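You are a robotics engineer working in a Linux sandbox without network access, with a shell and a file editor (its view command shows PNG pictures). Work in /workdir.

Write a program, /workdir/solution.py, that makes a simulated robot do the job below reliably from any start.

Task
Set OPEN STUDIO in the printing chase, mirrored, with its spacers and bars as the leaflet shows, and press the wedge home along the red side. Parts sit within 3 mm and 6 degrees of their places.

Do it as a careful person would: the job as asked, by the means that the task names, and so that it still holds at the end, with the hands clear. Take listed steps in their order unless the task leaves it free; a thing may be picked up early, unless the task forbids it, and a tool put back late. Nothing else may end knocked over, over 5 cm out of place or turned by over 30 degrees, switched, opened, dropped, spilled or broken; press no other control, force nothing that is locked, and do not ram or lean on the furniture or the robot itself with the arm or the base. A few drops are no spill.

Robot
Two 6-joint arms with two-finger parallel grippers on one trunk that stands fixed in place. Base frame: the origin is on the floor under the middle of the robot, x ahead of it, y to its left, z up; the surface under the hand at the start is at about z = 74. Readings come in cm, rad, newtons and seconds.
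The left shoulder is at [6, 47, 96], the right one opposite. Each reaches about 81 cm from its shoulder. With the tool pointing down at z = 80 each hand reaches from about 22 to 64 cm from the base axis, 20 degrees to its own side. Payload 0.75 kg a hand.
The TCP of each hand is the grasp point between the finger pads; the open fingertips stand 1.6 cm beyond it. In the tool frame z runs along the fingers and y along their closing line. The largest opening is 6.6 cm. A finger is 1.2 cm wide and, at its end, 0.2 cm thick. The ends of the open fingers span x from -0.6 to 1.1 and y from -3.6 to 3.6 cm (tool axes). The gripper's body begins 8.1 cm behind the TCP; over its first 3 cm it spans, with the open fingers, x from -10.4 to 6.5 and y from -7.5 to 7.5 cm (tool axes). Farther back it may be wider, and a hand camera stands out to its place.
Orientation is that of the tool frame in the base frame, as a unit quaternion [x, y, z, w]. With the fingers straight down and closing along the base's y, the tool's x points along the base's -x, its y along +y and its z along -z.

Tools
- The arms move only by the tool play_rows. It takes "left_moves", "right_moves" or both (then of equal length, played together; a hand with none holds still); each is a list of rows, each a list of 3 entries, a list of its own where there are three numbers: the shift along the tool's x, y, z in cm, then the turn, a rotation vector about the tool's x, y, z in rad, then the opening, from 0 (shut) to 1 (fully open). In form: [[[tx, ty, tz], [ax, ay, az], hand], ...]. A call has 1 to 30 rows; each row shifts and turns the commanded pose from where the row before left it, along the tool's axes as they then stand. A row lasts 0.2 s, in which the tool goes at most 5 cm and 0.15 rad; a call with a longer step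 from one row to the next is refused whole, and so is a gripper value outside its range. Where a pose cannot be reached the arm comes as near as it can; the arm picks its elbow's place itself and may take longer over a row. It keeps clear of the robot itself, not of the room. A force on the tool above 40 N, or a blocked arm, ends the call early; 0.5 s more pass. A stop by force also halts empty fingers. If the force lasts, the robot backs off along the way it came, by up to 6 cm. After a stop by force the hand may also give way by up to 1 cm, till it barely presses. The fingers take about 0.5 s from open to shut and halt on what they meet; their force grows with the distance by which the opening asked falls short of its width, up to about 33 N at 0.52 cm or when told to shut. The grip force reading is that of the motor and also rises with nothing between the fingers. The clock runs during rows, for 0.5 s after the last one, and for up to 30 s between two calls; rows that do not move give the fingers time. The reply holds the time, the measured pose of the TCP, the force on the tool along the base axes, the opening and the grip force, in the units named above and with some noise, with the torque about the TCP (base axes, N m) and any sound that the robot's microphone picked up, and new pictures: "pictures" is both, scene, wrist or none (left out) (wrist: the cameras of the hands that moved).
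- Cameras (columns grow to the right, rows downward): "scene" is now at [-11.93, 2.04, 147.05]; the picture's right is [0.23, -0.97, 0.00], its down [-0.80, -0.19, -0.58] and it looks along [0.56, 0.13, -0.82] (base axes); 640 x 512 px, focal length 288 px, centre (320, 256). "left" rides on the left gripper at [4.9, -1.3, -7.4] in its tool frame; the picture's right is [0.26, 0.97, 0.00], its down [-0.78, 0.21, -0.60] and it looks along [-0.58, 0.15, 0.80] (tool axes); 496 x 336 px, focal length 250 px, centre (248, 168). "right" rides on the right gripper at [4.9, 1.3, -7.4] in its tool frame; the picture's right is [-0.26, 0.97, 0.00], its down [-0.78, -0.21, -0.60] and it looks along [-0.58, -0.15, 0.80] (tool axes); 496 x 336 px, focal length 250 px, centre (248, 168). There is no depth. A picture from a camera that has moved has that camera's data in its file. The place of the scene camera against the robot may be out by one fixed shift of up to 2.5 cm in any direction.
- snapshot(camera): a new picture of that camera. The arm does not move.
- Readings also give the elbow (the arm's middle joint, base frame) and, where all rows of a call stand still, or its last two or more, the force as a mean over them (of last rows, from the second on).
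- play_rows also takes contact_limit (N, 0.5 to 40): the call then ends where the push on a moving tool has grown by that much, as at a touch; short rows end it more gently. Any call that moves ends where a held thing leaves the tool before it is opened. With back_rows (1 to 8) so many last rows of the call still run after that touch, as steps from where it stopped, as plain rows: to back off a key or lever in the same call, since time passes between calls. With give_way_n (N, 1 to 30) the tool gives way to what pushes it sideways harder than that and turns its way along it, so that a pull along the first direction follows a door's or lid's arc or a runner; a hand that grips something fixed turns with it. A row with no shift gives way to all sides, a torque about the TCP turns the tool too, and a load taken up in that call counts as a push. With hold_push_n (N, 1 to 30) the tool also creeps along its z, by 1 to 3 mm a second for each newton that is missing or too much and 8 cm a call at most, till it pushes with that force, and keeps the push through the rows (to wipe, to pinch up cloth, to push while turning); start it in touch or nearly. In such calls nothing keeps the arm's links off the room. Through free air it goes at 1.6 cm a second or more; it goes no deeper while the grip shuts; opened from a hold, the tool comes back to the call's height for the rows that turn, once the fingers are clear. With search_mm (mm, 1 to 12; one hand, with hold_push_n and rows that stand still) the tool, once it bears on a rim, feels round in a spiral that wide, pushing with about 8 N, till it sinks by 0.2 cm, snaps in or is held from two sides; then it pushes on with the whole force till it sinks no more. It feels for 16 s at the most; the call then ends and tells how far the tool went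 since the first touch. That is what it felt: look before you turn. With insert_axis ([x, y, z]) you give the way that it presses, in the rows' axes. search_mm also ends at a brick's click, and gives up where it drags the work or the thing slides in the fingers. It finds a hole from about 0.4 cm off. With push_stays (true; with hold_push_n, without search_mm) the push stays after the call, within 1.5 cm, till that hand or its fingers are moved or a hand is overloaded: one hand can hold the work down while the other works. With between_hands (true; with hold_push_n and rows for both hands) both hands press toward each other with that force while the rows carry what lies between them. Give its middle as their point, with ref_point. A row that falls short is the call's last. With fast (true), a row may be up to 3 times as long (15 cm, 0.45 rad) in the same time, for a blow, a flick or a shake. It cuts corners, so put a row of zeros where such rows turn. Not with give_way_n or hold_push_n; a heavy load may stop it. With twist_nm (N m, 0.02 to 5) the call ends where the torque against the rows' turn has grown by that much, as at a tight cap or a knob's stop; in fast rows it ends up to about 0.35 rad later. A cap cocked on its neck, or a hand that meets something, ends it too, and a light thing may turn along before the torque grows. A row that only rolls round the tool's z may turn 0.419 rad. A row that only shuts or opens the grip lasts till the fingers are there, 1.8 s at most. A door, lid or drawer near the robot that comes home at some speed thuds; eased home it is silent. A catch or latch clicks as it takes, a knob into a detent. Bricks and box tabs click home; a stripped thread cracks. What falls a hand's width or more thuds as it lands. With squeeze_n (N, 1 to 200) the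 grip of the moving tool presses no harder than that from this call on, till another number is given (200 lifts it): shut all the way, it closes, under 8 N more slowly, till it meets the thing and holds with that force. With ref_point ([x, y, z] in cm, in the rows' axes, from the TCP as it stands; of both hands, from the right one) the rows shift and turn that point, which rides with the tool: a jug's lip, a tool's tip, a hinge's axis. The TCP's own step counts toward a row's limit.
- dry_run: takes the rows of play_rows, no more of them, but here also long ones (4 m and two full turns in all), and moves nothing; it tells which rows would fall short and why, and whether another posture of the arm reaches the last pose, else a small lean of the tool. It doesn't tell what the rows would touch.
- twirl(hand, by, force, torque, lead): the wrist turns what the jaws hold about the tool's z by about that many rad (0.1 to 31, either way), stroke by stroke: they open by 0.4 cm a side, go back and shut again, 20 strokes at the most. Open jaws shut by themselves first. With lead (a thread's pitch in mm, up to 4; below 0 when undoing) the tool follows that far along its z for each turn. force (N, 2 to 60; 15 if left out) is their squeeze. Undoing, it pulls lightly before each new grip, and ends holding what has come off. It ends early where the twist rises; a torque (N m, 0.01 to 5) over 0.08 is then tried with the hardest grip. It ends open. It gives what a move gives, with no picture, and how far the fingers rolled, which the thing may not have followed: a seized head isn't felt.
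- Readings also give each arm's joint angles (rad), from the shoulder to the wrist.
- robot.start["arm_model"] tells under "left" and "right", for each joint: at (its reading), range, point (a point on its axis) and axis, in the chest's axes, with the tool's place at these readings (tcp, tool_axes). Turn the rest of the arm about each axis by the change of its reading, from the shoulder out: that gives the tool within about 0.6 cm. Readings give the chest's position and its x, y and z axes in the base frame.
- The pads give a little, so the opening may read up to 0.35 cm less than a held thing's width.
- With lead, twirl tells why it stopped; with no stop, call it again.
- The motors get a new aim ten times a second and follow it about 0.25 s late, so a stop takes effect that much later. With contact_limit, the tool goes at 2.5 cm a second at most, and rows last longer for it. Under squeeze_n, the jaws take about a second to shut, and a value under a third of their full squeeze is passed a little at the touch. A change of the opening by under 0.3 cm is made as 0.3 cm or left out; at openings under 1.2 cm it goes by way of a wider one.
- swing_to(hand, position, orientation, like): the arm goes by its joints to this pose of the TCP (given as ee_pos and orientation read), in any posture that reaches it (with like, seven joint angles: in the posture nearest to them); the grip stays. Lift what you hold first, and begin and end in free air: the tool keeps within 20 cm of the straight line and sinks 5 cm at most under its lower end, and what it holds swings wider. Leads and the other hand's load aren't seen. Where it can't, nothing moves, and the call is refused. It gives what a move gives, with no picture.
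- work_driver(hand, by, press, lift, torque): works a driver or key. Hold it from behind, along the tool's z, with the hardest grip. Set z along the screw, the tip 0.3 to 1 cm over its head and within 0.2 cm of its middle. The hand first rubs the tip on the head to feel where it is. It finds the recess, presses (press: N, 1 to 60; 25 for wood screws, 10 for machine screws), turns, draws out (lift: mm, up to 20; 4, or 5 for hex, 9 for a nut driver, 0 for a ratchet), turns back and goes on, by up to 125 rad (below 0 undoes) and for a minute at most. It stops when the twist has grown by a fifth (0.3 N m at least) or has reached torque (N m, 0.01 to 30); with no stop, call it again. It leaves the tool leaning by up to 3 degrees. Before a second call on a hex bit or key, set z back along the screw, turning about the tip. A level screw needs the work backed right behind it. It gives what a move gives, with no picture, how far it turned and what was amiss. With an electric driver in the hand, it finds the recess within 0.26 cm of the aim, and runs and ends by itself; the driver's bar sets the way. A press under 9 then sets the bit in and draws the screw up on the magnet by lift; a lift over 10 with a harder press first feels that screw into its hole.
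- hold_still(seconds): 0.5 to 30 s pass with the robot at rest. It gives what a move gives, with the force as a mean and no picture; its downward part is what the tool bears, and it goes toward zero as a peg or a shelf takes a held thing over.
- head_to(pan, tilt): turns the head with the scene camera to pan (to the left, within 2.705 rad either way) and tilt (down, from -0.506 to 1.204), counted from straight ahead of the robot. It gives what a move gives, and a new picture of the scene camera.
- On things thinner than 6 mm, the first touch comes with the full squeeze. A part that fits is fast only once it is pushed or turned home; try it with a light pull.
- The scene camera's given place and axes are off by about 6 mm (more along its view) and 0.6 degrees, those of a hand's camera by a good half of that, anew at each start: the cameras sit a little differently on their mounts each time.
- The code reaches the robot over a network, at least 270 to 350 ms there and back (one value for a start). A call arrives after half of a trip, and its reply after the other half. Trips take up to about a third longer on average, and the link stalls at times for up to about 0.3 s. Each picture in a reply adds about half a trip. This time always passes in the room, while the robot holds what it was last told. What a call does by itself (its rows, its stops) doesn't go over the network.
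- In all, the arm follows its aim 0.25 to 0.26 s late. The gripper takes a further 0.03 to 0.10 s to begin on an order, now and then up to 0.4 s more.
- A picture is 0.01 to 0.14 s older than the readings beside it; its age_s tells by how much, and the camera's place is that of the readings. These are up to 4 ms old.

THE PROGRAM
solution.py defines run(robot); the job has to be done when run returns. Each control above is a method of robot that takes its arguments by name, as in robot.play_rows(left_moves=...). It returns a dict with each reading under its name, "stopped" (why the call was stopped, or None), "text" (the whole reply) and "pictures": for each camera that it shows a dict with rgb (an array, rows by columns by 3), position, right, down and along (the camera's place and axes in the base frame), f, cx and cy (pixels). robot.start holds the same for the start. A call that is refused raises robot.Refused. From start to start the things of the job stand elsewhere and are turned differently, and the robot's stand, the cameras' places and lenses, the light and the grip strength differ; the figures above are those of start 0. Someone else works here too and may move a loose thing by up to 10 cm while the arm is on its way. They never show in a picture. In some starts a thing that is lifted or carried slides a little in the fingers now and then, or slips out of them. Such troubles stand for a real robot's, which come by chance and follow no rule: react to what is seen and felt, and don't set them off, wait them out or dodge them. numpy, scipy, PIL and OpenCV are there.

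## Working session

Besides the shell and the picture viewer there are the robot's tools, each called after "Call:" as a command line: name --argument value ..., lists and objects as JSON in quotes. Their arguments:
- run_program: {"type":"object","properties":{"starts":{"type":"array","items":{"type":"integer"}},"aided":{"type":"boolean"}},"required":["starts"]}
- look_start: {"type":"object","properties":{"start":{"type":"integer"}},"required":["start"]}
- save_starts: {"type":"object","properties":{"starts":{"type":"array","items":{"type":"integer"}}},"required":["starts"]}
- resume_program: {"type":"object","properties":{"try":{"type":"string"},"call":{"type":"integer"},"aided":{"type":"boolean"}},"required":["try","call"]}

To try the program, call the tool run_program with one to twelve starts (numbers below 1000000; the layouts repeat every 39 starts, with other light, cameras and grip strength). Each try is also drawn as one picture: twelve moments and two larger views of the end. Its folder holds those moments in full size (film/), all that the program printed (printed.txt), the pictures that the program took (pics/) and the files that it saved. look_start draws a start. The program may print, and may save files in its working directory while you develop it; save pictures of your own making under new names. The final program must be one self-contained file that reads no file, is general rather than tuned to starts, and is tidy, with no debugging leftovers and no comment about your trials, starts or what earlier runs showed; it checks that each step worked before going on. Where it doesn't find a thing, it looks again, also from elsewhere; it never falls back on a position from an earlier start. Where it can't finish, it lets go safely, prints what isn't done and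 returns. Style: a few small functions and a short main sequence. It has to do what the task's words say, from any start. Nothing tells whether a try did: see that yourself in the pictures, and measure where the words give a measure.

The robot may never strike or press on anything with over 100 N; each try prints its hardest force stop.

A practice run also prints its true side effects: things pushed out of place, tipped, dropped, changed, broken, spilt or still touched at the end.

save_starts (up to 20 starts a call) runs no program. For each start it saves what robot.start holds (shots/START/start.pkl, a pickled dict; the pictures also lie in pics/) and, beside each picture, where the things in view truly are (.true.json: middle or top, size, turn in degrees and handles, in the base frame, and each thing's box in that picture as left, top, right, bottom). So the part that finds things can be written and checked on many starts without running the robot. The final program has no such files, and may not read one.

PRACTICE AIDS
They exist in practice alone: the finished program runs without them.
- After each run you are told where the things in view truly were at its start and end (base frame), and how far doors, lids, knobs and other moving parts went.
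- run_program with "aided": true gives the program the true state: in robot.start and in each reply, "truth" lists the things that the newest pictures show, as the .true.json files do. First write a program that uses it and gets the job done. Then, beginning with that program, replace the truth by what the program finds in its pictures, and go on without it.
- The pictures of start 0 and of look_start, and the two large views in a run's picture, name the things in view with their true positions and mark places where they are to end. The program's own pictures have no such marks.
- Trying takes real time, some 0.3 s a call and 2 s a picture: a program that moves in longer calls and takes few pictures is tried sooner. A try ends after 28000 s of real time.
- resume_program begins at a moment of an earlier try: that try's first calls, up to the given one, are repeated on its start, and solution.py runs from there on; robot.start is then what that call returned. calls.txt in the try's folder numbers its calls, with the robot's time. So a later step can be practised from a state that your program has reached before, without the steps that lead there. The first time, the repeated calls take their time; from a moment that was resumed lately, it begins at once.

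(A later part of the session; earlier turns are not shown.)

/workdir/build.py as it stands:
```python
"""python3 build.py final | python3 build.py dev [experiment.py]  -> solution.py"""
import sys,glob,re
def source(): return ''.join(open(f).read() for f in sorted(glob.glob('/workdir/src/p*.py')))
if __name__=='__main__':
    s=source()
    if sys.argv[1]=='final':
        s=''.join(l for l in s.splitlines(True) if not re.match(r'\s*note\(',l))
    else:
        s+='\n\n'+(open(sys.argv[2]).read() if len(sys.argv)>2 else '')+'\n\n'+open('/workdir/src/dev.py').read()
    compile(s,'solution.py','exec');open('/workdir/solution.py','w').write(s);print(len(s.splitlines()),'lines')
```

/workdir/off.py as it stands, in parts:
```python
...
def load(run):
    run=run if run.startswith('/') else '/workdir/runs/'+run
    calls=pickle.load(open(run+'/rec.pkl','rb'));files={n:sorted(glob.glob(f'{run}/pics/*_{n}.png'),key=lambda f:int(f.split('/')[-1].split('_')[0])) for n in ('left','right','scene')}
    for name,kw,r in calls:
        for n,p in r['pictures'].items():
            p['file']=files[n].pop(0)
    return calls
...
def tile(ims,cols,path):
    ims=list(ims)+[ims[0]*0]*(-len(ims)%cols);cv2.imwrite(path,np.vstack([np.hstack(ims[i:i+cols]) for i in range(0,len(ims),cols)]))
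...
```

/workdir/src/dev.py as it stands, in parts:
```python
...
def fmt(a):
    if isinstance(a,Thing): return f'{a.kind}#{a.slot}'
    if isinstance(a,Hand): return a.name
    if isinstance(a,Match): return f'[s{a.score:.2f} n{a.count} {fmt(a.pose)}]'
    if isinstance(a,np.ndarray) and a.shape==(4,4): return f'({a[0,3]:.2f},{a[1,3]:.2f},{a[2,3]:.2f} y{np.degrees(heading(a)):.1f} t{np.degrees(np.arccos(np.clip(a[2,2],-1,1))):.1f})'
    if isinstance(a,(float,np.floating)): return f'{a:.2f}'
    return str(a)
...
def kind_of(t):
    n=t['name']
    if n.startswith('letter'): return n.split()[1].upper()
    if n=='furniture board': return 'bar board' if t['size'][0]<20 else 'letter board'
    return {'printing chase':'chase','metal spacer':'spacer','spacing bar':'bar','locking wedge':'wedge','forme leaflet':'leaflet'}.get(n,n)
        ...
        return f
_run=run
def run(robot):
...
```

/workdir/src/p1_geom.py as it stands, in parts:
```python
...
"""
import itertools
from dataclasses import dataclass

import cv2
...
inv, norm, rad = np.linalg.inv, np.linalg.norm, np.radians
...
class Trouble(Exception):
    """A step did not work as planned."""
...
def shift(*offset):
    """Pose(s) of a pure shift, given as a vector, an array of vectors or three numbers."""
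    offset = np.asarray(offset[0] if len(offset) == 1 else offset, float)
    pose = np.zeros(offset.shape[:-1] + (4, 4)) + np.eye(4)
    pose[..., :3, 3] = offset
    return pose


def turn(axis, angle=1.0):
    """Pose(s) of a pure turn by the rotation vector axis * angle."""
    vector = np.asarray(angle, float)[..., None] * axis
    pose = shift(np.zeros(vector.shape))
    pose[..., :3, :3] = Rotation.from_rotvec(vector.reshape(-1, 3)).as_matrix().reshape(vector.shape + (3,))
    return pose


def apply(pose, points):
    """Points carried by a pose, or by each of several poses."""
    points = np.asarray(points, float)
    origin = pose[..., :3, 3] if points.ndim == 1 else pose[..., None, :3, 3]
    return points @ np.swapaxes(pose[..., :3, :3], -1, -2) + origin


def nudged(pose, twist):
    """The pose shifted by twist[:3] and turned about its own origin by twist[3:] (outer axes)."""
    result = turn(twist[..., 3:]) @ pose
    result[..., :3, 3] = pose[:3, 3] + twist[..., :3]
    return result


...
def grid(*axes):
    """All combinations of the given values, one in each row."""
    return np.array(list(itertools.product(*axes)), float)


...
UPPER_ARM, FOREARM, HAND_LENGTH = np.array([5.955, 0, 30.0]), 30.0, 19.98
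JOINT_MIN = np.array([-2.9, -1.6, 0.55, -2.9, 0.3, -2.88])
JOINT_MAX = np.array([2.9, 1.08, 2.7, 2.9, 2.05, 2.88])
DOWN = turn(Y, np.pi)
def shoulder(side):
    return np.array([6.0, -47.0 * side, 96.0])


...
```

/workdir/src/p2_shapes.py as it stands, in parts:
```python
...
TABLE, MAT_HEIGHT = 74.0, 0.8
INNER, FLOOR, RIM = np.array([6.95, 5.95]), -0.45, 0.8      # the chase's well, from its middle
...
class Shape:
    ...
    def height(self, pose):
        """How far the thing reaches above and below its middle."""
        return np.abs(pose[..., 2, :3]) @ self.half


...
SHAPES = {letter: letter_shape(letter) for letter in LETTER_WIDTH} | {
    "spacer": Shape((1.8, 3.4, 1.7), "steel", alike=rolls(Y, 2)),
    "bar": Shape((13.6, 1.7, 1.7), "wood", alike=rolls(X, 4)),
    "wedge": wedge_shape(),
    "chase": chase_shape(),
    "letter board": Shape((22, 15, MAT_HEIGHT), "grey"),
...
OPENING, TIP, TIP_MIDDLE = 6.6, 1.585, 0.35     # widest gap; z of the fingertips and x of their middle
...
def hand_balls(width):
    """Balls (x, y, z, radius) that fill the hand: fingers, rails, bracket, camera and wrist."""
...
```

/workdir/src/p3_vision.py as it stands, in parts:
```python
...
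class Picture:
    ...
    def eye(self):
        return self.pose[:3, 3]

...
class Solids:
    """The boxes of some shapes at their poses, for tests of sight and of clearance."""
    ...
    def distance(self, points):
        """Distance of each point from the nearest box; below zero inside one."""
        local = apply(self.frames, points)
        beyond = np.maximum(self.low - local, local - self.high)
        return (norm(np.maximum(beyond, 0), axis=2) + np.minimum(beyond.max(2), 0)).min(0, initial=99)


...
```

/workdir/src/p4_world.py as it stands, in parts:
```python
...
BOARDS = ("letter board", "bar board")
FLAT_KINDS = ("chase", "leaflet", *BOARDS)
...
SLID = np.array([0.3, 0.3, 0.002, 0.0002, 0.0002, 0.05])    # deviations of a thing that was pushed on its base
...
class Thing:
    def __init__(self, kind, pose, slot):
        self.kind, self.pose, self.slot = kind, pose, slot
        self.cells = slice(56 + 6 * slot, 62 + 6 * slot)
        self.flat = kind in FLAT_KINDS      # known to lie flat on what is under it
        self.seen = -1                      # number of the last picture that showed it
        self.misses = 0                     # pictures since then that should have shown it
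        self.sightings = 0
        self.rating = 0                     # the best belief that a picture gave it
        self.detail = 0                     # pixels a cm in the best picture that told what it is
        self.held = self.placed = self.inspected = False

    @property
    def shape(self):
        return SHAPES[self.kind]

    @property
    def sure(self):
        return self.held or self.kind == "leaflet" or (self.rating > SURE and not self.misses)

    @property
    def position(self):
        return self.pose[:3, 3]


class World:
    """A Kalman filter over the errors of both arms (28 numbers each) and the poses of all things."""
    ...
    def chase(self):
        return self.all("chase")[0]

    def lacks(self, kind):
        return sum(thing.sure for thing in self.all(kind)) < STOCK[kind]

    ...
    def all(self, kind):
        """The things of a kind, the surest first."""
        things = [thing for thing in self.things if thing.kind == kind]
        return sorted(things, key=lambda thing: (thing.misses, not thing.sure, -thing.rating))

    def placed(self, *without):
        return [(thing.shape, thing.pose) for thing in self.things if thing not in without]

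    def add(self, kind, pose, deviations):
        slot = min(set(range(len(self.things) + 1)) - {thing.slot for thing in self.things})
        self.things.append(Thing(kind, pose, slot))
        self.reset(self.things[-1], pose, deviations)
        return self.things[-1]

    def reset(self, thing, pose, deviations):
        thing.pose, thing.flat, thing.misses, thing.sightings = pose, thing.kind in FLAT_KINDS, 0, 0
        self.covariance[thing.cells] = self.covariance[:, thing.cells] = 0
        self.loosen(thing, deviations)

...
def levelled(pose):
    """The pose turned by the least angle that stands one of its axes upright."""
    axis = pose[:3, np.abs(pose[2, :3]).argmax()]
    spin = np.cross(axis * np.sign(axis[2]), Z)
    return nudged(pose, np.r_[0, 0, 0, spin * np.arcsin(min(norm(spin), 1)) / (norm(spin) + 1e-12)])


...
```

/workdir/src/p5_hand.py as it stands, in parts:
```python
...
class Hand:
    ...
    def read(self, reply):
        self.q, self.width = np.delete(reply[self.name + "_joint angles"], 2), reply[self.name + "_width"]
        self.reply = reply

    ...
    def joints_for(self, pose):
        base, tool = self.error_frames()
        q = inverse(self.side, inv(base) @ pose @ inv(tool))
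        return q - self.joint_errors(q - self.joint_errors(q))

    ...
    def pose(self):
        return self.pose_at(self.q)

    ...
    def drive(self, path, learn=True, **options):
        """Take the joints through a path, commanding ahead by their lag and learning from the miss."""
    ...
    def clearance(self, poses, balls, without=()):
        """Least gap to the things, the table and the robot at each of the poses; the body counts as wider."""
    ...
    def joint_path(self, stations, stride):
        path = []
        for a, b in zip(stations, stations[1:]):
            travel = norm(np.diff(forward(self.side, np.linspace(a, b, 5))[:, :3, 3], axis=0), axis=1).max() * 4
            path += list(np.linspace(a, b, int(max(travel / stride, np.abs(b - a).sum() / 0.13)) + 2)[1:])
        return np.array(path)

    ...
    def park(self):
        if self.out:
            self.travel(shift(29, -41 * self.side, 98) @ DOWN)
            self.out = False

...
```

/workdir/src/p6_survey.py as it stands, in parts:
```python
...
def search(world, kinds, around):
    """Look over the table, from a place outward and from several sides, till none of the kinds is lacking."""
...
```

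```bash
cd /workdir && sed -i 's/        return sum(thing.sure for thing in self.all(kind)) < STOCK\[kind\]/        return len([thing for thing in self.all(kind) if thing.sure]) < STOCK[kind]/' src/p4_world.py && grep -n "def lacks" -A2 src/p4_world.py
cat > src/p7_plan.py <<'E'


# ---------------------------------------------------------------- planning grips and moves

GRIP_DEPTH = {"spacer": 0.7, "bar": 0.8, "wedge": 0.9}      # of the fingertips under the top; letters: 0.85
HOVER = 3.5                                                 # height over a grip from which a hand looks at it
NEVER = 1000


@dataclass
class Move:
    hand: Hand
    grip: np.ndarray        # pose of the hand in the thing's frame
    width: float
    opening: float
    target: np.ndarray      # where the thing is let go
    cost: float


def upright_frame(pose, closing):
    """Axes of a thing renamed so that z points up and y is its given closing axis."""
    up = np.abs(pose[2, :3]).argmax()
    frame, y, z = np.eye(4), np.eye(3)[closing], np.eye(3)[up] * np.sign(pose[2, up])
    frame[:3, :3] = np.c_[np.cross(y, z), y, z]
    return frame


def grip_choices(kind, pose, final=False):
    """Poses of the hand in the frame of a thing that lies as given, with the width and cost of each."""
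    shape, choices = SHAPES[kind], []
    for closing in (1,) if final else range(3):
        if closing == np.abs(pose[2, :3]).argmax() or shape.half[closing] > 2:
            continue
        frame = upright_frame(pose, closing)
        length, width, top = shape.half @ np.abs(frame[:3, :3])
        reach = 4 if length > 4 else max(length - 0.7, 0.2)
        offset, pitch, roll, flip = grid(np.linspace(-reach, reach, 5 if length > 4 else 3),
                                         rad(np.arange(-4, 5) if final else np.arange(-6, 7)) * 7.5,
                                         (0,) if final else (-0.2, 0, 0.2), (0, np.pi)).T
        tips = shift(np.outer(offset, X) + Z * max(top - GRIP_DEPTH.get(kind, 0.85), 0.7 - top))
        grips = frame @ tips @ turn(Y, pitch) @ turn(X, roll) @ turn(Z, flip) @ DOWN @ shift(-TIP_MIDDLE, 0, -TIP)
        costs = 3 * pitch ** 2 + 15 * np.abs(roll) + 0.6 * np.abs(offset) / reach
        choices.append((grips, np.full(len(grips), 2 * width), costs))
    return [np.concatenate(column) for column in zip(*choices)]


def reach_cost(hand, poses):
    """Nothing for poses well within an arm's reach, more near its limits, and NEVER beyond them."""
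    joints = hand.joints_for(poses)
    slack = np.minimum(joints - JOINT_MIN, JOINT_MAX - joints).min(-1)
    return np.where(slack > 0.03, np.maximum(1 - slack / 0.25, 0), NEVER)


def approach(pose, grip, heights):
    """Poses of the hand at heights over a grip, along the thing's own upward axis."""
    return pose @ shift(np.outer(heights, upright_frame(pose, 0)[:3, 2])) @ grip


def way_in(hand, thing, grip, width):
    """The opening with which the fingers come best to a grip, and the cost of what tightness is left."""
    poses, best = approach(thing.pose, grip, (0, 1, 2, HOVER)), (NEVER, None)
    for opening, cost in ((width + 1.6, 0), (width + 1.0, 0.3), (width + 0.6, 1.5)):
        gap = hand.clearance(poses, hand_balls(opening), [thing]).min()
        best = min(best, (cost + 6 * max(0.55 - gap, 0) if gap > 0.15 else NEVER + 1, opening))
        if gap > 0.55:
            break
    return best


def lift_needed(hand, thing, pose, width):
    """How far over its seat a thing must be let go for the fingers to clear the chase and what is in it."""
    lifts = np.arange(0.1, 1.0, 0.05)
    poses = shift(np.outer(lifts, Z)) @ pose
    clear = np.all([hand.clearance(poses, hand_balls(width + more), [thing]) > gap
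                    for more, gap in ((0.3, 0.1), (0.7, 0.15))], 0)
    return lifts[clear.argmax()] if clear.any() else NEVER


def cheapest(thing, options, end_cost):
    """The cheapest of the options (cost, hand, grip, width, target) once tight places are counted in."""
    best, ways = None, {}
    for cost, hand, grip, width, target in sorted(options, key=lambda option: option[0]):
        if cost > (best.cost if best else NEVER):
            break
        key = hand.name, grip.tobytes()
        ways[key] = ways.get(key) or way_in(hand, thing, grip, width)
        if cost + ways[key][0] < (best.cost if best else NEVER):
            cost += ways[key][0] + end_cost(hand, target @ grip, width)
            if cost < (best.cost if best else NEVER):
                best = Move(hand, grip, width, ways[key][1], target, cost)
    return best


def is_upright(kind, pose):
    return (pose @ SHAPES[kind].alike)[:, 2, 2].max() > 0.75


def seats_for(kind, pose, seat):
    """The poses, alike in effect, in which a thing that lies as given can take its seat right side up."""
    up = upright_frame(pose, 0)[:3, 2]
    return [target for target in seat @ SHAPES[kind].alike if target[2, :3] @ up > 0.9]


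def plan_seating(world, thing, seat):
    """The best single move that takes a thing to its seat in the chase; None if there is none."""
    targets, options = seats_for(thing.kind, thing.pose, seat), []
    for hand, target in itertools.product(world.hands, targets):
        grips, widths, costs = grip_choices(thing.kind, thing.pose, final=True)
        costs = costs + reach_cost(hand, thing.pose @ grips) + 2 * reach_cost(hand, target @ grips)
        options += [(cost, hand, grip, width, target) for grip, width, cost in zip(grips, widths, costs)]
    return cheapest(thing, options, lambda hand, pose, width: 3 * lift_needed(hand, thing, pose, width))


def free_spots(world, thing, orientation):
    """Poses in which a thing can be put down on the bare table, well clear of the others and of the chase's way."""
    shape, home = thing.shape, world.home[:3, 3]
    places = grid(np.arange(max(home[0] - 22, 25), home[0] + 4, 3.5), home[1] + np.arange(-30, 31, 3.5), (TABLE,))
    poses = (shift(places + Z * shape.height(orientation))[:, None] @ turn(Z, rad(np.arange(0, 360, 45)))
             @ orientation).reshape(-1, 4, 4)
    points = apply(poses, grid(np.linspace(-1, 1, 2 + int(shape.half[0])), (-1, 1), (-1, 1)) * shape.half)
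    solids = Solids(world.placed(thing) + [(SHAPES["chase"], work_place(world))])
    gaps = np.array([solids.distance(outline * (1, 1, 0) + (TABLE + 0.4) * Z).min() for outline in points])
    return poses[(gaps > 2.8) & (points[..., 0].min(1) > home[0] - 24.5)]


def work_place(world):
    """Where the chase is filled: drawn toward the robot, so that the hands reach it upright."""
    return shift(-np.clip(world.home[0, 3] - 33, 0, 17) * X) @ world.home


def seating_costs(world, kind, poses, seat):
    """Cost of the move to its seat for a thing in each of these poses, going by reach alone."""
    best = np.full(len(poses), 40.0) - 15 * (poses[0] @ SHAPES[kind].alike)[:, 2, 2].max()
    best += 0.2 * norm(poses[:, :2, 3] - seat[:2, 3], axis=1)
    for hand, target in itertools.product(world.hands, seats_for(kind, poses[0], seat)):
        grips, _, costs = grip_choices(kind, poses[0], final=True)
        costs = costs + 2 * reach_cost(hand, target @ grips)
        for k in np.argsort(costs)[:8]:
            best = np.minimum(best, costs[k] + reach_cost(hand, poses @ grips[k]))
    return best


def plan_staging(world, thing, seat):
    """The best move that puts a thing down where, and turned as, it is easier to take to its seat.

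    A thing on its side is rolled nearly a quarter turn between a grip and a release that lean opposite ways.
    """
    level, options = levelled(thing.pose) * (1, 1, 1, 0) + np.diag([0, 0, 0, 1]), []
    grips, widths, costs = grip_choices(thing.kind, thing.pose)
    spins = [0 * Z] + [sign * axis for axis in np.eye(3) for sign in (1, -1) if abs(level[2, :3] @ axis) < 0.5
                       and thing.shape.radius < 4 and not is_upright(thing.kind, level)]
    for spin in spins:
        spots = free_spots(world, thing, level @ turn(spin, np.pi / 2))
        if len(spots):
            later = seating_costs(world, thing.kind, spots, seat) + 0.03 * norm(spots[:, :3, 3] - thing.position, axis=1)
            spots, later = spots[np.argsort(later)[:160]], np.sort(later)[:160]
            targets = spots @ turn(spin, -0.2)
            targets[:, 2, 3] = TABLE + thing.shape.height(targets) + 0.1
            for hand in world.hands:
                first = costs + reach_cost(hand, thing.pose @ grips) + NEVER * ((targets[0] @ grips)[:, 2, 2] > -0.62)
                for k in np.argsort(first)[:min((first < NEVER).sum(), 60)]:
                    total = first[k] + later + reach_cost(hand, targets @ grips[k])
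                    options += [(total[n], hand, grips[k], widths[k], targets[n]) for n in np.argsort(total)[:4]]

    def end_cost(hand, pose, width):
        gap = hand.clearance(shift(np.outer((0, HOVER), Z)) @ pose, hand_balls(width + 1), [thing]).min()
        return NEVER * (gap < 0.15)
    return cheapest(thing, options, end_cost)


def layout():
    """Kind and pose in the chase of each part, in the order of setting: each row from the right."""
    parts, far = [], INNER[1]
    for row in (("spacer", *"OPEN", "spacer"), ("bar",), tuple("STUDIO"), ("bar",), ("wedge",)):
        right = INNER[0] - 0.15 * (len(row) == 1)
        for kind in row:
            half = SHAPES[kind].half
            parts.append((kind, shift(right - half[0], far - half[1], FLOOR + half[2])))
            right -= 2 * half[0]
        far -= 2 * half[1]
    return parts
E
cat > an30.py <<'E'
"""offline planner test on truth layouts"""
from off import *
import multiprocessing
def true_world(s):
    T={}
    for c in ['scene','left','right']:
        for t in json.load(open(f'shots/{s}/pics/000_{c}.true.json'))['things']: T[(t['name'],tuple(t['centre']))]=t
    class R: start=pickle.load(open(f'shots/{s}/start.pkl','rb'))
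    w=World(R);ch=[t for t in T.values() if kind_of(t)=='chase'][0];cx,cy,_=ch['centre']
    cx0=min((42.2,47.2,52.2,57.2),key=lambda v:abs(v-cx));cy0=min((-6,-1,4,9,14),key=lambda v:abs(v-cy))
    F=turn(Z,-np.pi/2)
    for k,p in (('leaflet',(cx0+15,cy0,88.8)),('letter board',(cx0,cy0+22.2,74.4)),('bar board',(cx0,cy0-19.7,74.4)),('A',(cx0+3.7,cy0+26.8,75.95)),('R',(cx0-3.7,cy0+24,75.95))): w.add(k,shift(*p)@F,SLID)
    for t in T.values():
        k=kind_of(t)
        if k not in SHAPES or k in ('leaflet','A','R')+BOARDS: continue
        P=shift(*t['centre'])@turn(Z,rad(t['yaw']));h=t['foot_top_z'][1]-t['foot_top_z'][0]
        if t['tilt']>60: P=P@turn(X if k in('wedge','bar') else Y,rad(t['tilt']))
        elif t['tilt']>3:
            b=min([w.all(n)[0] for n in BOARDS],key=lambda b:norm(b.position-P[:3,3]));l=apply(inv(b.pose),P[:3,3]);d=np.abs(l[:2])-b.shape.half[:2];o=b.pose[:3,d.argmax()]*np.sign(l[d.argmax()])
            if k in('wedge','bar'): o=P[:3,0]*np.sign(P[:3,0]@o)
            P=nudged(P,np.r_[0,0,0,np.cross(Z,o)*rad(t['tilt'])])
        w.add(k,P,SLID).rating=1
    for k in 'AR':
        a=w.all(k)[0]
        if min(norm(t.position[:2]-a.position[:2]) for t in w.things if t is not a and t.shape.radius<4)<2.9: w.things.remove(a)
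    w.home=w.chase.pose;return w
def desc(m,thing):
    P=thing.pose@m.grip;Q=m.target@m.grip
    return f"{m.hand.name[0]}{np.degrees(np.arccos(-P[2,2])):.0f}/{np.degrees(np.arccos(-Q[2,2])):.0f}c{m.cost:.1f}"
def one(s):
    t0=time.time();w=true_world(s);out=[];work=work_place(w);n=0
    for th in w.things:
        if th.kind not in FLAT_KINDS and Solids([(SHAPES['chase'],work)]).distance(apply(th.pose,th.shape.corners)).min()<1.5:
            m=plan_staging(w,th,work@[p for k,p in layout() if k==th.kind][0]);out.append(f'clear {th.kind}:'+(desc(m,th) if m else 'FAIL'))
            if m: th.pose=levelled(m.target)
    w.chase.pose=work
    for kind,slot in layout():
        c=[t for t in w.all(kind) if not t.placed]
        if not c: out.append(kind+':none');continue
        th=c[0];seat=work@slot;txt=kind+':'
        if kind=='wedge' and not is_upright(kind,th.pose): th.pose=shift(35,-20,75.35)@turn(Z,-np.pi/2);txt+='H '
        for k in range(4):
            m=plan_seating(w,th,seat)
            if m and (m.cost<6 or k): txt+=desc(m,th);break
            m=plan_staging(w,th,seat)
            if not m: txt+='FAIL';break
            txt+=desc(m,th)+'>';th.pose=levelled(m.target);th.pose[2,3]=TABLE+th.shape.height(th.pose);n+=1
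        else: txt+='LOOP'
        th.pose=m.target if m else seat;th.placed=True;out.append(txt)
    if len(sys.argv)<3: out=[o for o in out if '>' in o or 'FAIL' in o or 'clear' in o]
    print(s,np.round(w.home[:2,3]),n,' '.join(out),f'{time.time()-t0:.0f}s',flush=True)
if __name__=='__main__':
    multiprocessing.Pool(2).map(one,eval(sys.argv[1]),1)
E
export OMP_NUM_THREADS=1; python3 an30.py "[0,3,1,9]" v
```

```text
53:    def lacks(self, kind):
54-        return len([thing for thing in self.all(kind) if thing.sure]) < STOCK[kind]
55-Traceback (most recent call last):
  File "/workdir/an30.py", line 2, in <module>
    from off import *
  File "/workdir/off.py", line 4, in <module>
    exec(compile(build.source()+open('/workdir/src/dev.py').read(),'sol','exec'))
    ~~~~^^^^^^^^^^^^^^^^^^^^^^^^^^^^^^^^^^^^^^^^^^^^^^^^^^^^^^^^^^^^^^^^^^^^^^^^^
  File "sol", line 1459, in <module>
NameError: name 'run' is not defined
```

```bash
cd /workdir && sed -i "s/^_run=run$/_run=globals().get('run')/" src/dev.py; export OMP_NUM_THREADS=1; python3 an30.py "[0,3,1,9]" v
```

```text
0 [52.  4.] 10 spacer:r15/15c1.9 O:l15/15c0.7 P:l15/15c0.5 E:l8/8c3.0 N:l22/15c0.5 spacer:r38/41c6.6>l15/15c2.4 bar:r15/15c2.7>r0/0c0.8>r0/0c0.8>r0/0c0.8>LOOP S:l15/15c0.5 T:l25/25c5.1>l8/8c0.4 U:l0/0c0.3 D:l0/0c0.3 I:l15/15c0.6 O:l0/0c0.3 bar:r15/15c1.5>r0/0c0.3>r0/0c0.3>r0/0c0.3>LOOP wedge:r15/15c0.5 23s
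1 [52. 14.] 6 spacer:l30/30c4.3 O:l0/0c0.3 P:l0/0c0.3 E:l23/23c2.2>l8/8c0.4 N:l0/0c0.3 spacer:r0/0c0.5>l0/0c1.5 bar:r25/25c9.6>r0/0c0.7>r0/0c0.3>r0/0c0.3>LOOP S:l0/0c0.3 T:l8/8c2.6 U:l0/0c0.3 D:l0/0c0.3 I:l15/15c0.5 O:l0/0c0.3 bar:FAIL wedge:H r23/23c2.5 13s
3 [52. -6.] 12 spacer:r30/49c2.5>rnan/0c1.2 O:l45/45c6.0>r15/15c1.3 P:l30/30c2.6 E:FAIL N:l23/23c1.3 spacer:r15/15c2.4 bar:r15/15c1.3>r0/0c0.0>r0/0c0.0>r0/0c0.0>LOOP S:l30/30c2.5 T:l30/30c3.2>r15/15c1.1 U:l23/23c1.4 D:l23/23c0.8 I:l15/15c1.6>l15/15c0.6 O:l15/15c0.5 bar:r0/0c0.6>r0/0c0.0>r0/0c0.0>r0/0c0.0>LOOP wedge:r0/0c0.3 39s
9 [57.  4.] 12 clear P:l0/0c1.0 spacer:r23/23c2.7 O:l23/23c2.3 P:l15/15c1.1 E:l38/38c3.4>l15/15c0.7 N:l22/15c0.6 spacer:r8/8c45.7>r30/49c2.0>l23/23c2.8 bar:r19/19c8.0>r0/0c1.5>r0/0c1.5>r0/0c1.5>LOOP S:l23/23c1.0 T:l23/23c1.8>l15/15c0.7 U:l8/8c0.5 D:lnan/0c0.6 I:l15/15c0.8 O:l8/8c0.4 bar:r30/30c32.3>r30/30c31.8>r30/30c31.8>r30/30c31.8>LOOP wedge:H r23/23c0.8 10s/workdir/an30.py:29: RuntimeWarning: invalid value encountered in arccos
  return f"{m.hand.name[0]}{np.degrees(np.arccos(-P[2,2])):.0f}/{np.degrees(np.arccos(-Q[2,2])):.0f}c{m.cost:.1f}"
/workdir/an30.py:29: RuntimeWarning: invalid value encountered in arccos
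  return f"{m.hand.name[0]}{np.degrees(np.arccos(-P[2,2])):.0f}/{np.degrees(np.arccos(-Q[2,2])):.0f}c{m.cost:.1f}"
```

```bash
cd /workdir && python3 - <<'E'
p='/workdir/an30.py';s=open(p).read()
s=s.replace("seat=work@slot;","seat=work@slot@shift(0,-.95*(kind=='bar'),0);").replace("th.pose=m.target if m else seat;","th.pose=work@slot;").replace("np.arccos(-P[2,2])","np.arccos(min(1,-P[2,2]))").replace("np.arccos(-Q[2,2])","np.arccos(min(1,-Q[2,2]))")
s=s.replace("if '>' in o or 'FAIL' in o or 'clear' in o]","if o.count('>')>1 or 'FAIL' in o or 'LOOP' in o or 'none' in o or re.search(r'c([6-9]|\\d\\d+)\\.',o)]").replace("import multiprocessing","import multiprocessing,re")
open(p,'w').write(s)
E
export OMP_NUM_THREADS=1; time python3 an30.py "range(39)"
```

```text
0 [52.  4.] 2 spacer:r38/41c6.6>l15/15c2.4 10s
1 [52. 14.] 3 bar:r25/25c9.5>l30/30c4.7 11s
2 [52.  4.] 2  11s
3 [52. -6.] 4 O:l45/45c6.0>r15/15c1.3 E:FAIL 13s
4 [52.  4.] 2  11s
5 [52.  4.] 3  12s
6 [52. -1.] 3 O:l37/37c6.0>l23/23c1.8 12s
7 [52. 10.] 2  12s
8 [42. -6.] 2  10s
9 [57.  4.] 5 spacer:r8/8c45.7>r30/49c2.0>l23/23c2.8 bar:r19/19c7.8>r15/15c3.7 11s
10 [52. 14.] 3 bar:r25/25c7.5>l8/8c2.7 12s
11 [57.  4.] 4 bar:r19/19c7.6>r15/15c3.7 9s
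13 [52.  4.] 0  8s
12 [52.  3.] 2  12s
14 [52. -6.] 3  9s
15 [52. -1.] 0  11s
17 [52.  4.] 1 I:FAIL 10s
18 [52.  4.] 0  6s
20 [57.  9.] 3 bar:FAIL bar:r14/14c8.0>r15/15c4.0 8s
19 [52.  9.] 3  13s
21 [52.  4.] 2  10s
22 [52.  4.] 3 I:l15/15c44.2>l30/49c2.2>l0/0c1.2 12s
23 [42. 14.] 5 P:l8/8c0.1>l8/8c0.1>l8/8c0.1>l8/8c0.1>LOOP 11s
24 [52. -6.] 3  13s
25 [52.  4.] 1  11s
26 [52.  4.] 3  12s
27 [52.  4.] 0  11s
29 [57.  4.] 4 bar:r19/19c7.6>r15/15c3.7 9s
28 [42.  9.] 6 spacer:r8/8c0.5>r8/8c0.1>r8/8c0.1>r8/8c0.1>LOOP 15s
30 [52.  5.] 2  12s
31 [57.  9.] 4 bar:FAIL bar:r14/14c34.7>r15/15c4.6 11s
32 [52.  4.] 1  12s
33 [42. -2.] 2  10s
35 [53.  5.] 1 O:FAIL 12s
34 [52.  4.] 4  12s
36 [57.  4.] 4 O:l39/45c6.0>l22/23c1.7 E:FAIL bar:r19/19c7.6>r15/15c3.7 10s
37 [42.  9.] 1  10s
38 [47.  4.] 1  12smultiprocessing.pool.RemoteTraceback: 
"""
Traceback (most recent call last):
  File "/workdir/an30.py", line 43, in one
    m=plan_seating(w,th,seat)
  File "sol", line 1356, in plan_seating
ValueError: not enough values to unpack (expected 3, got 0)
"""

The above exception was the direct cause of the following exception:

Traceback (most recent call last):
  File "/workdir/an30.py", line 53, in <module>
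    multiprocessing.Pool(2).map(one,eval(sys.argv[1]),1)
    ~~~~~~~~~~~~~~~~~~~~~~~~~~~^^^^^^^^^^^^^^^^^^^^^^^^^
ValueError: not enough values to unpack (expected 3, got 0)

real	3m37.762s
user	5m46.151s
sys	1m13.869s
```

```bash
cd /workdir && python3 - <<'E'
p='/workdir/src/p7_plan.py';s=open(p).read()
a=s.index('def cheapest');b=s.index('def free_spots')
s=s[:a]+'''def cheapest(world, thing, choices, ending, least=0):
    """The cheapest move by one of the grips; ending(hand, grip, width) gives the cost and place of its release."""
    grips, widths, costs = choices
    options = [(cost, hand, grip, width) for hand in world.hands
               for cost, grip, width in zip(costs + reach_cost(hand, thing.pose @ grips), grips, widths)]
    best = Move(None, None, 0, 0, None, NEVER)
    for cost, hand, grip, width in sorted(options, key=lambda option: option[0]):
        if cost + least >= best.cost:
            break
        tightness, opening = way_in(hand, thing, grip, width)
        if cost + tightness + least < best.cost:
            release, target = ending(hand, grip, width)
            best = min(best, Move(hand, grip, width, opening, target, cost + tightness + release), key=BY_COST)
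    return best


def seats_for(kind, seat):
    return [target for target in seat @ SHAPES[kind].alike if target[2, 2] > 0]


def plan_seating(world, thing, seat):
    """The best single move that takes a thing to its seat in the chase."""
    def ending(hand, grip, width):
        cost, target = min(((2 * reach_cost(hand, target @ grip), target) for target in seats_for(thing.kind, seat)),
                           key=FIRST)
        return cost + (3 * lift_needed(hand, thing, target @ grip, width) if cost < NEVER else 0), target
    if not thing.upright:
        return Move(None, None, 0, 0, None, NEVER)
    return cheapest(world, thing, grip_choices(thing.kind, thing.pose, final=True), ending)


'''+s[b:]
a=s.index('def seating_costs');b=s.index('def layout')
s=s[:a]+'''def seating_costs(world, kind, poses, seat):
    """Cost of the move to its seat for a thing in each of these poses, going by reach alone."""
    poses = poses @ SHAPES[kind].alike[(poses[0] @ SHAPES[kind].alike)[:, 2, 2].argmax()]
    best = 40 - 15 * poses[:, 2, 2] + 0.2 * norm(poses[:, :2, 3] - seat[:2, 3], axis=1)
    for hand, target in itertools.product(world.hands, seats_for(kind, seat) * int(poses[0, 2, 2] > 0.9)):
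        grips, _, costs = grip_choices(kind, poses[0], final=True)
        costs = costs + 2 * reach_cost(hand, target @ grips)
        for k in np.argsort(costs)[:6]:
            best = np.minimum(best, costs[k] + reach_cost(hand, poses @ grips[k]))
    return best


def plan_staging(world, thing, seat):
    """The best move that puts a thing down where, and turned as, it is easier to take to its seat.

    A thing on its side is rolled nearly a quarter turn between a grip and a release that lean opposite ways.
    """
    level = shift(-thing.position) @ levelled(thing.pose)
    rolled = thing.shape.radius < 4 and not thing.upright
    spins = [0 * Z] + [axis for axis in np.r_[np.eye(3), -np.eye(3)] if rolled and abs(level[2, :3] @ axis) < 0.5]
    targets, later = [], []
    for spin in spins:
        spots = free_spots(world, thing, level @ turn(spin, np.pi / 2))
        targets += list(spots @ turn(spin, -0.2))
        later += list(seating_costs(world, thing.kind, spots, seat)) if len(spots) else []
    if not targets:
        raise Trouble("no free place on the table")
    targets = np.array(targets)
    targets[:, 2, 3] = TABLE + thing.shape.height(targets) + 0.1
    later = later + 0.03 * norm(targets[:, :3, 3] - thing.position, axis=1)

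    def ending(hand, grip, width):
        costs = np.where((targets @ grip)[:, 2, 2] < -0.62, later, NEVER)
        near = np.argsort(costs)[:300]
        costs = costs[near] + reach_cost(hand, targets[near] @ grip)
        for k in np.argsort(costs)[:5]:
            poses = shift(np.outer((0, HOVER), Z)) @ targets[near[k]] @ grip
            if hand.clearance(poses, hand_balls(width + 1), [thing]).min() > 0.15:
                return costs[k], targets[near[k]]
        return NEVER, None
    return cheapest(world, thing, grip_choices(thing.kind, thing.pose), ending, later.min() + 0.5)


'''+s[b:]
s=s.replace('''NEVER = 1000
''','''NEVER = 1000                                                # the cost of what cannot be done
BY_COST, FIRST = operator.attrgetter("cost"), operator.itemgetter(0)
''')
s=s.replace("(0,) if final else (-0.2, 0, 0.2), (0, np.pi)).T","(0,) if final else np.arctan(np.array([-0.33, -0.16, 0, 0.16, 0.33]) / width),\n                                         (0, np.pi)).T")
s=s.replace("costs = 3 * pitch ** 2 + 15 * np.abs(roll) + ","costs = 3 * pitch ** 2 + 12 * np.abs(roll) * width + ")
open(p,'w').write(s)
p='/workdir/src/p1_geom.py';s=open(p).read();s=s.replace("import itertools\n","import itertools\nimport operator\n");open(p,'w').write(s)
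p='/workdir/src/p4_world.py';s=open(p).read()
s=s.replace('''    @property
    def position(self):''','''    @property
    def upright(self):
        return self.pose[2, 2] > 0.75

    @property
    def position(self):''')
s=s.replace('''        thing.pose, thing.flat, thing.misses, thing.sightings = pose, thing.kind in FLAT_KINDS, 0, 0
''','''        thing.pose = max(pose @ thing.shape.alike, key=lambda pose: round(pose[2, 2], 3))
        thing.flat, thing.misses, thing.sightings = thing.kind in FLAT_KINDS, 0, 0
''');open(p,'w').write(s)
p='/workdir/an30.py';s=open(p).read()
s=s.replace("if m else 'FAIL'","if m.hand else 'FAIL'").replace("if m: th.pose","if m.hand: th.pose").replace("if m and (m.cost","if m.hand and (m.cost").replace("if not m: txt","if not m.hand: txt").replace("not is_upright(kind,th.pose)","not th.upright").replace("th.pose=levelled(m.target);th.pose[2,3]","w.reset(th,levelled(m.target),SLID);th.pose[2,3]")
s=s.replace("th=c[0];seat","th=min(c,key=lambda t:plan_seating(w,t,work@slot@shift(0,-.95*(kind=='bar'),0)).cost);seat")
open(p,'w').write(s)
E
export OMP_NUM_THREADS=1; time python3 an30.py "[3,17,20,23,28,31,35,36,16,9]"
```

```text
3 [52. -6.] 5 E:l23/23c6.0>l30/30c2.3 20s
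17 [52.  4.] 2  23s
20 [57.  9.] 4 bar:r26/26c10.8>r23/23c5.1 bar:r13/13c6.8>r15/15c4.0 18s
23 [42. 14.] 1  21s
28 [42.  9.] 3  28s
31 [57.  9.] 6 bar:r26/26c37.5>l26/26c8.9>l0/0c1.7 bar:r18/18c33.7>r15/15c4.6 23s
35 [53.  5.] 1 O:FAIL 19s
36 [57.  4.] 4 E:FAIL spacer:r15/15c29.2>l30/30c3.6 bar:r25/25c6.3>r8/8c2.9 24s
16 [57.  8.] 3 bar:r26/26c10.0>r15/15c3.6 22s
9 [57.  4.] 5 spacer:r8/8c45.7>l30/49c2.5>l0/0c1.5 bar:r25/25c6.5>r8/8c2.9 26s
real	1m58.019s
user	3m4.397s
sys	0m38.364s
```

```bash
cd /workdir && cat > an31.py <<'E'
import sys;sys.argv=sys.argv[:1]+['[]']+sys.argv[1:]
from an30 import *
for s,k,i in ((35,'O',0),(36,'E',0),(4,'E',0),(31,'bar',0)):
    w=true_world(s);th=max(w.all(k),key=lambda t:t.position[0]);print(s,fmt(th.pose),[ (t.kind,fmt(t.pose)) for t in w.things if t is not th and norm(t.position[:2]-th.position[:2])<7],fmt(w.all('leaflet')[0].pose))
    g,wd,c=grip_choices(k,th.pose);h=w.hands[k=='bar'];c=c+reach_cost(h,th.pose@g);R=[]
    for n in np.nonzero(c<NEVER)[0]:
        P=approach(th.pose,g[n],(0,1,2,HOVER));b=hand_balls(wd[n]+.6);pts=apply(P,b[:,:3]).reshape(-1,3);d=Solids(w.placed(th)).distance(pts)-np.tile(b[:,3]+.3*(b[:,3]>0),4)
        R.append((h.clearance(P,b,[th]).min(),c[n],wd[n],np.round(b[d.argmin()%len(b)],1),np.round(pts[d.argmin()],1),np.round(P[0][:3,2],2)))
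    print(len(R));[print('  ',*[fmt(x) for x in r]) for r in sorted(R,key=lambda r:-r[0])[:4]]
E
export OMP_NUM_THREADS=1; python3 an31.py
```

```text
35 (65.80,27.00,75.20 y86.0 t0.0) [('I', '(66.60,33.30,75.20 y-55.0 t0.0)')] (67.20,4.00,88.80 y-90.0 t0.0)
80
   -0.34 5.84 2.70 [-1.4 -3.4 -2.1  0. ] [64.  24.7 82.2] [ 0.47 -0.27 -0.84]
   -0.45 5.26 2.70 [-2.2 -4.4 -4.4  0. ] [64.3 24.2 82.8] [ 0.35 -0.26 -0.9 ]
   -0.47 5.12 2.70 [ 0.  -3.9 -3.1  0. ] [63.2 24.5 80.4] [ 0.47 -0.27 -0.84]
   -0.55 3.06 2.70 [ 0.  -3.9 -3.1  0. ] [63.3 23.9 80.1] [ 0.49 -0.15 -0.86]
36 (73.10,30.40,75.20 y-49.0 t0.0) [('O', '(66.40,30.50,75.60 y-57.7 t13.0)')] (72.20,4.00,88.80 y-90.0 t0.0)
3
   0.14 7.20 3.40 [ 5.   0.  -9.2  2. ] [64.3 37.4 79.7] [ 0.6  -0.4  -0.69]
   -1.55 7.19 3.40 [-8.6  0.8 -9.7  2.1] [61.4 39.3 76.9] [ 0.6  -0.4  -0.69]
   -1.86 6.63 3.40 [-8.6  0.8 -9.7  2.1] [61.7 39.1 76.9] [ 0.6  -0.4  -0.69]
4 (65.90,30.30,75.20 y17.0 t0.0) [] (67.20,4.00,88.80 y-90.0 t0.0)
190
   1.20 2.75 2.10 [-1.4  3.1 -2.1  0. ] [61.5 33.8 77.4] [ 0.18 -0.58 -0.79]
   1.20 2.75 2.10 [ 1.4 -2.8 -1.2  0. ] [62.2 32.9 77.1] [ 0.18 -0.58 -0.79]
   1.15 3.32 2.10 [ 5.   1.8 -9.2  2. ] [62.9 28.5 86.7] [ 0.22 -0.2  -0.95]
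   1.10 3.46 2.10 [ 5.   1.8 -9.2  2. ] [62.4 30.  86.9] [ 0.25 -0.32 -0.91]
31 (63.40,-10.70,75.60 y-90.0 t0.0) [('bar board', '(57.20,-10.70,74.40 y-90.0 t0.0)'), ('bar', '(59.30,-10.70,75.60 y-90.0 t0.0)')] (72.20,9.00,88.80 y-90.0 t0.0)
23
   0.25 5.35 1.70 [-0.1 -1.4  1.6  0. ] [ 62.1 -15.   75. ] [ 0.36  0.24 -0.9 ]
   0.25 5.39 1.70 [0.8 1.4 1.6 0. ] [ 62.1 -15.   75. ] [ 0.36  0.24 -0.9 ]
   0.21 5.37 1.70 [0.8 1.4 1.6 0. ] [ 62.1 -13.   75. ] [ 0.36  0.36 -0.86]
   0.21 5.51 1.70 [0.8 1.4 1.6 0. ] [ 62.1 -15.   75. ] [ 0.36  0.36 -0.86]
```

```bash
cd /workdir && cat > an31.py <<'E'
import sys;sys.argv=sys.argv[:1]+['[]']+sys.argv[1:]
from an30 import *
for s,k,i in ((35,'O',0),):
    w=true_world(s);th=max(w.all(k),key=lambda t:t.position[0]);w.things.remove(w.all('I')[0])
    g,wd,c=grip_choices(k,th.pose);h=w.hands[k=='bar'];R=[]
    for n in range(len(g)):
        P=approach(th.pose,g[n],(0,1,2,HOVER));b=hand_balls(wd[n]+.6);pts=apply(P,b[:,:3]).reshape(-1,3);d=Solids(w.placed(th)).distance(pts)-np.tile(b[:,3]+.3*(b[:,3]>0),4)
        q=h.joints_for(P[0]);wr=norm(P[0][:3,3]-HAND_LENGTH*P[0][:3,2]-shoulder(-1))
        R.append((h.clearance(P,b,[th]).min(),c[n],wd[n],np.round(b[d.argmin()%len(b)],1),np.round(pts[d.argmin()],1),np.round(P[0][:3,2],2),np.round(q,2),wr))
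    print(len(R));[print('  ',*[fmt(x) for x in r]) for r in sorted([r for r in R if r[0]>-.2],key=lambda r:r[-1])[:10]]
E
export OMP_NUM_THREADS=1; python3 an31.py; python3 -c "
import pickle;d=pickle.load(open('shots/0/start.pkl','rb'));print([j['range'] for j in d['arm_model']['left']['joints']] if 'joints' in d['arm_model']['left'] else d['arm_model']['left'])"
```

```text
780
   0.22 5.80 3.40 [-8.6  0.8 -9.7  2.1] [64.5 27.5 89.9] [ 0.15 -0.61 -0.78] [ 0.11  1.1   0.88  0.75  1.04 -1.81] 57.10
   0.87 5.80 3.40 [0.8 2.2 1.6 0. ] [63.6 27.2 79. ] [ 0.15 -0.61 -0.78] [0.1  1.11 0.88 0.75 1.04 1.31] 57.11
   0.87 5.20 3.40 [0.8 2.2 1.6 0. ] [63.6 26.5 79. ] [ 0.15 -0.61 -0.78] [0.12 1.11 0.87 0.75 1.03 1.32] 57.13
   0.89 5.33 3.40 [ 5.   0.  -9.2  2. ] [63.9 29.1 87. ] [ 0.16 -0.5  -0.85] [0.14 1.08 0.87 0.59 1.01 1.42] 57.15
   0.86 5.80 3.40 [0.8 2.2 1.6 0. ] [63.5 25.9 79. ] [ 0.15 -0.61 -0.78] [0.13 1.11 0.87 0.75 1.03 1.33] 57.17
   0.86 6.36 3.40 [-8.6  0.8 -9.7  2.1] [64.6 29.4 89.8] [ 0.14 -0.71 -0.69] [ 0.08  1.13  0.87  0.9   1.08 -1.91] 57.19
   0.86 5.76 3.40 [-8.6  0.8 -9.7  2.1] [64.6 28.7 89.8] [ 0.14 -0.71 -0.69] [ 0.09  1.13  0.87  0.9   1.08 -1.9 ] 57.19
   0.89 4.73 3.40 [ 5.   0.  -9.2  2. ] [63.8 28.4 87. ] [ 0.16 -0.5  -0.85] [0.16 1.08 0.87 0.59 1.01 1.43] 57.20
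   0.76 6.36 3.40 [-8.6  0.8 -9.7  2.1] [64.5 28.1 89.8] [ 0.14 -0.71 -0.69] [ 0.1   1.14  0.87  0.9   1.07 -1.89] 57.21
   0.50 6.36 3.40 [0.8 2.2 1.6 0. ] [63.6 27.2 79. ] [ 0.14 -0.71 -0.69] [0.07 1.15 0.86 0.9  1.09 1.22] 57.23
{'at': [0.88994, 0.20892, 0.0, 1.32279, 0.0007, 1.6331, 0.88453], 'range': [[-3.05433, 3.05433], [-1.81514, 1.22173], [0.0, 0.0], [0.03491, 3.10669], [-3.05433, 3.05433], [-1.8326, 2.19911], [-3.05433, 3.05433]], 'point': [[6.0, 47.0, -4.8], [6.0, 47.0, 0.0], [6.0, 47.0, 0.0], [13.58, 37.64, 28.11], [26.16, 22.11, 28.89], [32.45, 14.35, 29.29], [32.29, 14.53, 18.81]], 'axis': [[0.0, 0.0, -1.0], [0.777, 0.6295, 0.0], [0.0, 0.0, 0.0], [0.777, 0.6295, 0.0], [-0.629, 0.7764, -0.0391], [0.777, 0.6294, -0.0006], [0.0151, -0.0176, 0.9997]], 'slides': [False, False, False, False, False, False, False], 'tcp': [32.16, 14.7, 9.32], 'tool_axes': [[-0.9999, 0.0044, 0.0144], [0.0047, 0.9998, 0.0176], [-0.0143, 0.0176, -0.9997]]}
```

```bash
cd /workdir && cat > e9.py <<'E'
def run(robot):
    world=World(robot);L,R=world.hands
    base=np.array([.05,.8,.7,0,.6,0])
    R.park()
    L.drive(L.joint_path([L.q,np.array([.05,.3,1.,0,.9,0]),base],3))
    for j,vals in ((1,(1.05,1.1,1.15,1.19)),(2,(.5,.4,.33,.27))):
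        for v in vals:
            q=base.copy();q[j]=v
            if j==1: q[2]=.55;q[4]=.5
            if j==2: q[4]=1.2
            try: L.drive(L.joint_path([L.q,q],3))
            except Trouble as e: print(e,[k for k in L.reply if 'reach' in k])
            print(j,v,np.round(L.q-q,3),np.round(L.pose[:3,3],1))
    L.drive(L.joint_path([L.q,np.array([.05,.3,1.,0,.9,0])],3))
    for j,vals in ((5,(2.9,2.97,3.02)),(4,(2.05,2.12,2.17))):
        for v in vals:
            q=np.array([.05,.3,1.,0,.9,0]);q[j]=v
            try: L.drive(L.joint_path([L.q,q],3))
            except Trouble as e: print(e,[k for k in L.reply if 'reach' in k])
            print(j,v,np.round(L.q-q,3),np.round(L.pose[:3,3],1))
E
python3 build.py dev e9.py
```

```text
1526 lines
```

Call:
run_program --starts '[0]' --aided true

```text
start 0: the program ran to its end; ended at 51 s after 19 calls; force stops 0; side effects: none; picture: runs/015_start0/film.png
truly, at the start (base frame, cm): printing chase middle [52.2, 4.0, 74.8], turned -90.0 degrees; metal spacer middle [46.2, -11.7, 75.6], turned 0.0 degrees; letter o block middle [55.9, 27.0, 76.0], turned -90.0 degrees; letter p block middle [39.8, 17.9, 75.2], turned 123.0 degrees; letter e block middle [55.9, 20.5, 76.0], turned -90.0 degrees; letter n block middle [43.5, 36.7, 75.6], turned 96.0 degrees; metal spacer middle [42.8, -19.7, 74.9], turned 58.0 degrees; spacing bar middle [58.4, -15.7, 75.6], turned -90.0 degrees; letter s block middle [36.4, 30.4, 75.2], turned -32.0 degrees; letter t block middle [66.3, 28.6, 75.2], turned 96.0 degrees; letter u block middle [48.5, 24.2, 76.0], turned -90.0 degrees; letter d block middle [53.8, 43.2, 75.2], turned 140.0 degrees; letter i block middle [55.9, 23.6, 76.0], turned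 -90.0 degrees; letter o block middle [48.5, 20.5, 76.0], turned -90.0 degrees; spacing bar middle [54.3, -15.7, 75.6], turned -90.0 degrees; locking wedge middle [50.3, -15.7, 76.1], turned -90.0 degrees
truly, at the end (base frame, cm): printing chase middle [52.2, 4.0, 74.8], turned -90.0 degrees; metal spacer middle [46.2, -11.7, 75.6], turned 0.0 degrees; letter o block middle [55.9, 27.0, 76.0], turned -90.0 degrees; letter p block middle [39.8, 17.9, 75.2], turned 123.0 degrees; letter e block middle [55.9, 20.5, 76.0], turned -90.0 degrees; letter n block middle [43.5, 36.7, 75.6], turned 96.0 degrees; metal spacer middle [42.8, -19.7, 74.9], turned 58.0 degrees; spacing bar middle [58.4, -15.7, 75.6], turned -90.0 degrees; letter s block middle [36.4, 30.4, 75.2], turned -32.0 degrees; letter t block middle [66.3, 28.6, 75.2], turned 96.0 degrees; letter u block middle [48.5, 24.2, 76.0], turned -90.0 degrees; letter d block middle [53.8, 43.2, 75.2], turned 140.0 degrees; letter i block middle [55.9, 23.6, 76.0], turned -90.0 degrees; letter o block middle [48.5, 20.5, 76.0], turned -90.0 degrees; spacing bar middle [54.3, -15.7, 75.6], turned -90.0 degrees; locking wedge middle [50.3, -15.7, 76.1], turned -90.0 degrees
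1 1.05 [ 0.   -0.01  0.03  0.02 -0.    0.  ] [81.8 42.9 94.2]
1 1.1 [-0.    0.01 -0.01  0.02  0.01 -0.01] [81.9 43.1 90.3]
1 1.15 [ 0.   -0.01 -0.02 -0.01 -0.01  0.01] [82.  43.  88.5]
1 1.19 [ 0.   -0.04 -0.01  0.   -0.03 -0.01] [82.2 42.9 88.5]
2 0.5 [-0.01  0.03 -0.04  0.01  0.02  0.  ] [ 72.8  44.  104. ]
2 0.4 [-0.01 -0.02  0.05  0.   -0.02  0.  ] [ 72.9  44.  108.3]
2 0.33 [-0.01  0.01  0.02  0.   -0.01  0.  ] [ 73.4  43.9 110.1]
2 0.27 [ 0.    0.   -0.03 -0.    0.03  0.  ] [ 72.8  43.6 114.9]
5 2.9 [-0.    0.    0.03  0.   -0.01 -0.01] [ 65.6  44.2 118. ]
5 2.97 [ 0.   -0.01  0.03 -0.   -0.01  0.  ] [ 65.4  44.  118.4]
5 3.02 [-0.   -0.01  0.02  0.01 -0.01 -0.01] [ 65.4  44.1 118.5]
4 2.05 [ 0.    0.01  0.01 -0.01 -0.01  0.01] [ 45.5  45.1 110.9]
4 2.12 [ 0.   -0.01  0.01 -0.01 -0.01  0.  ] [ 43.9  45.2 111.9]
4 2.17 [ 0.  0.  0. -0.  0. -0.] [ 42.9  45.2 111.9]
calls 20 pics 1 real 33s cpu 0s clock 51
```

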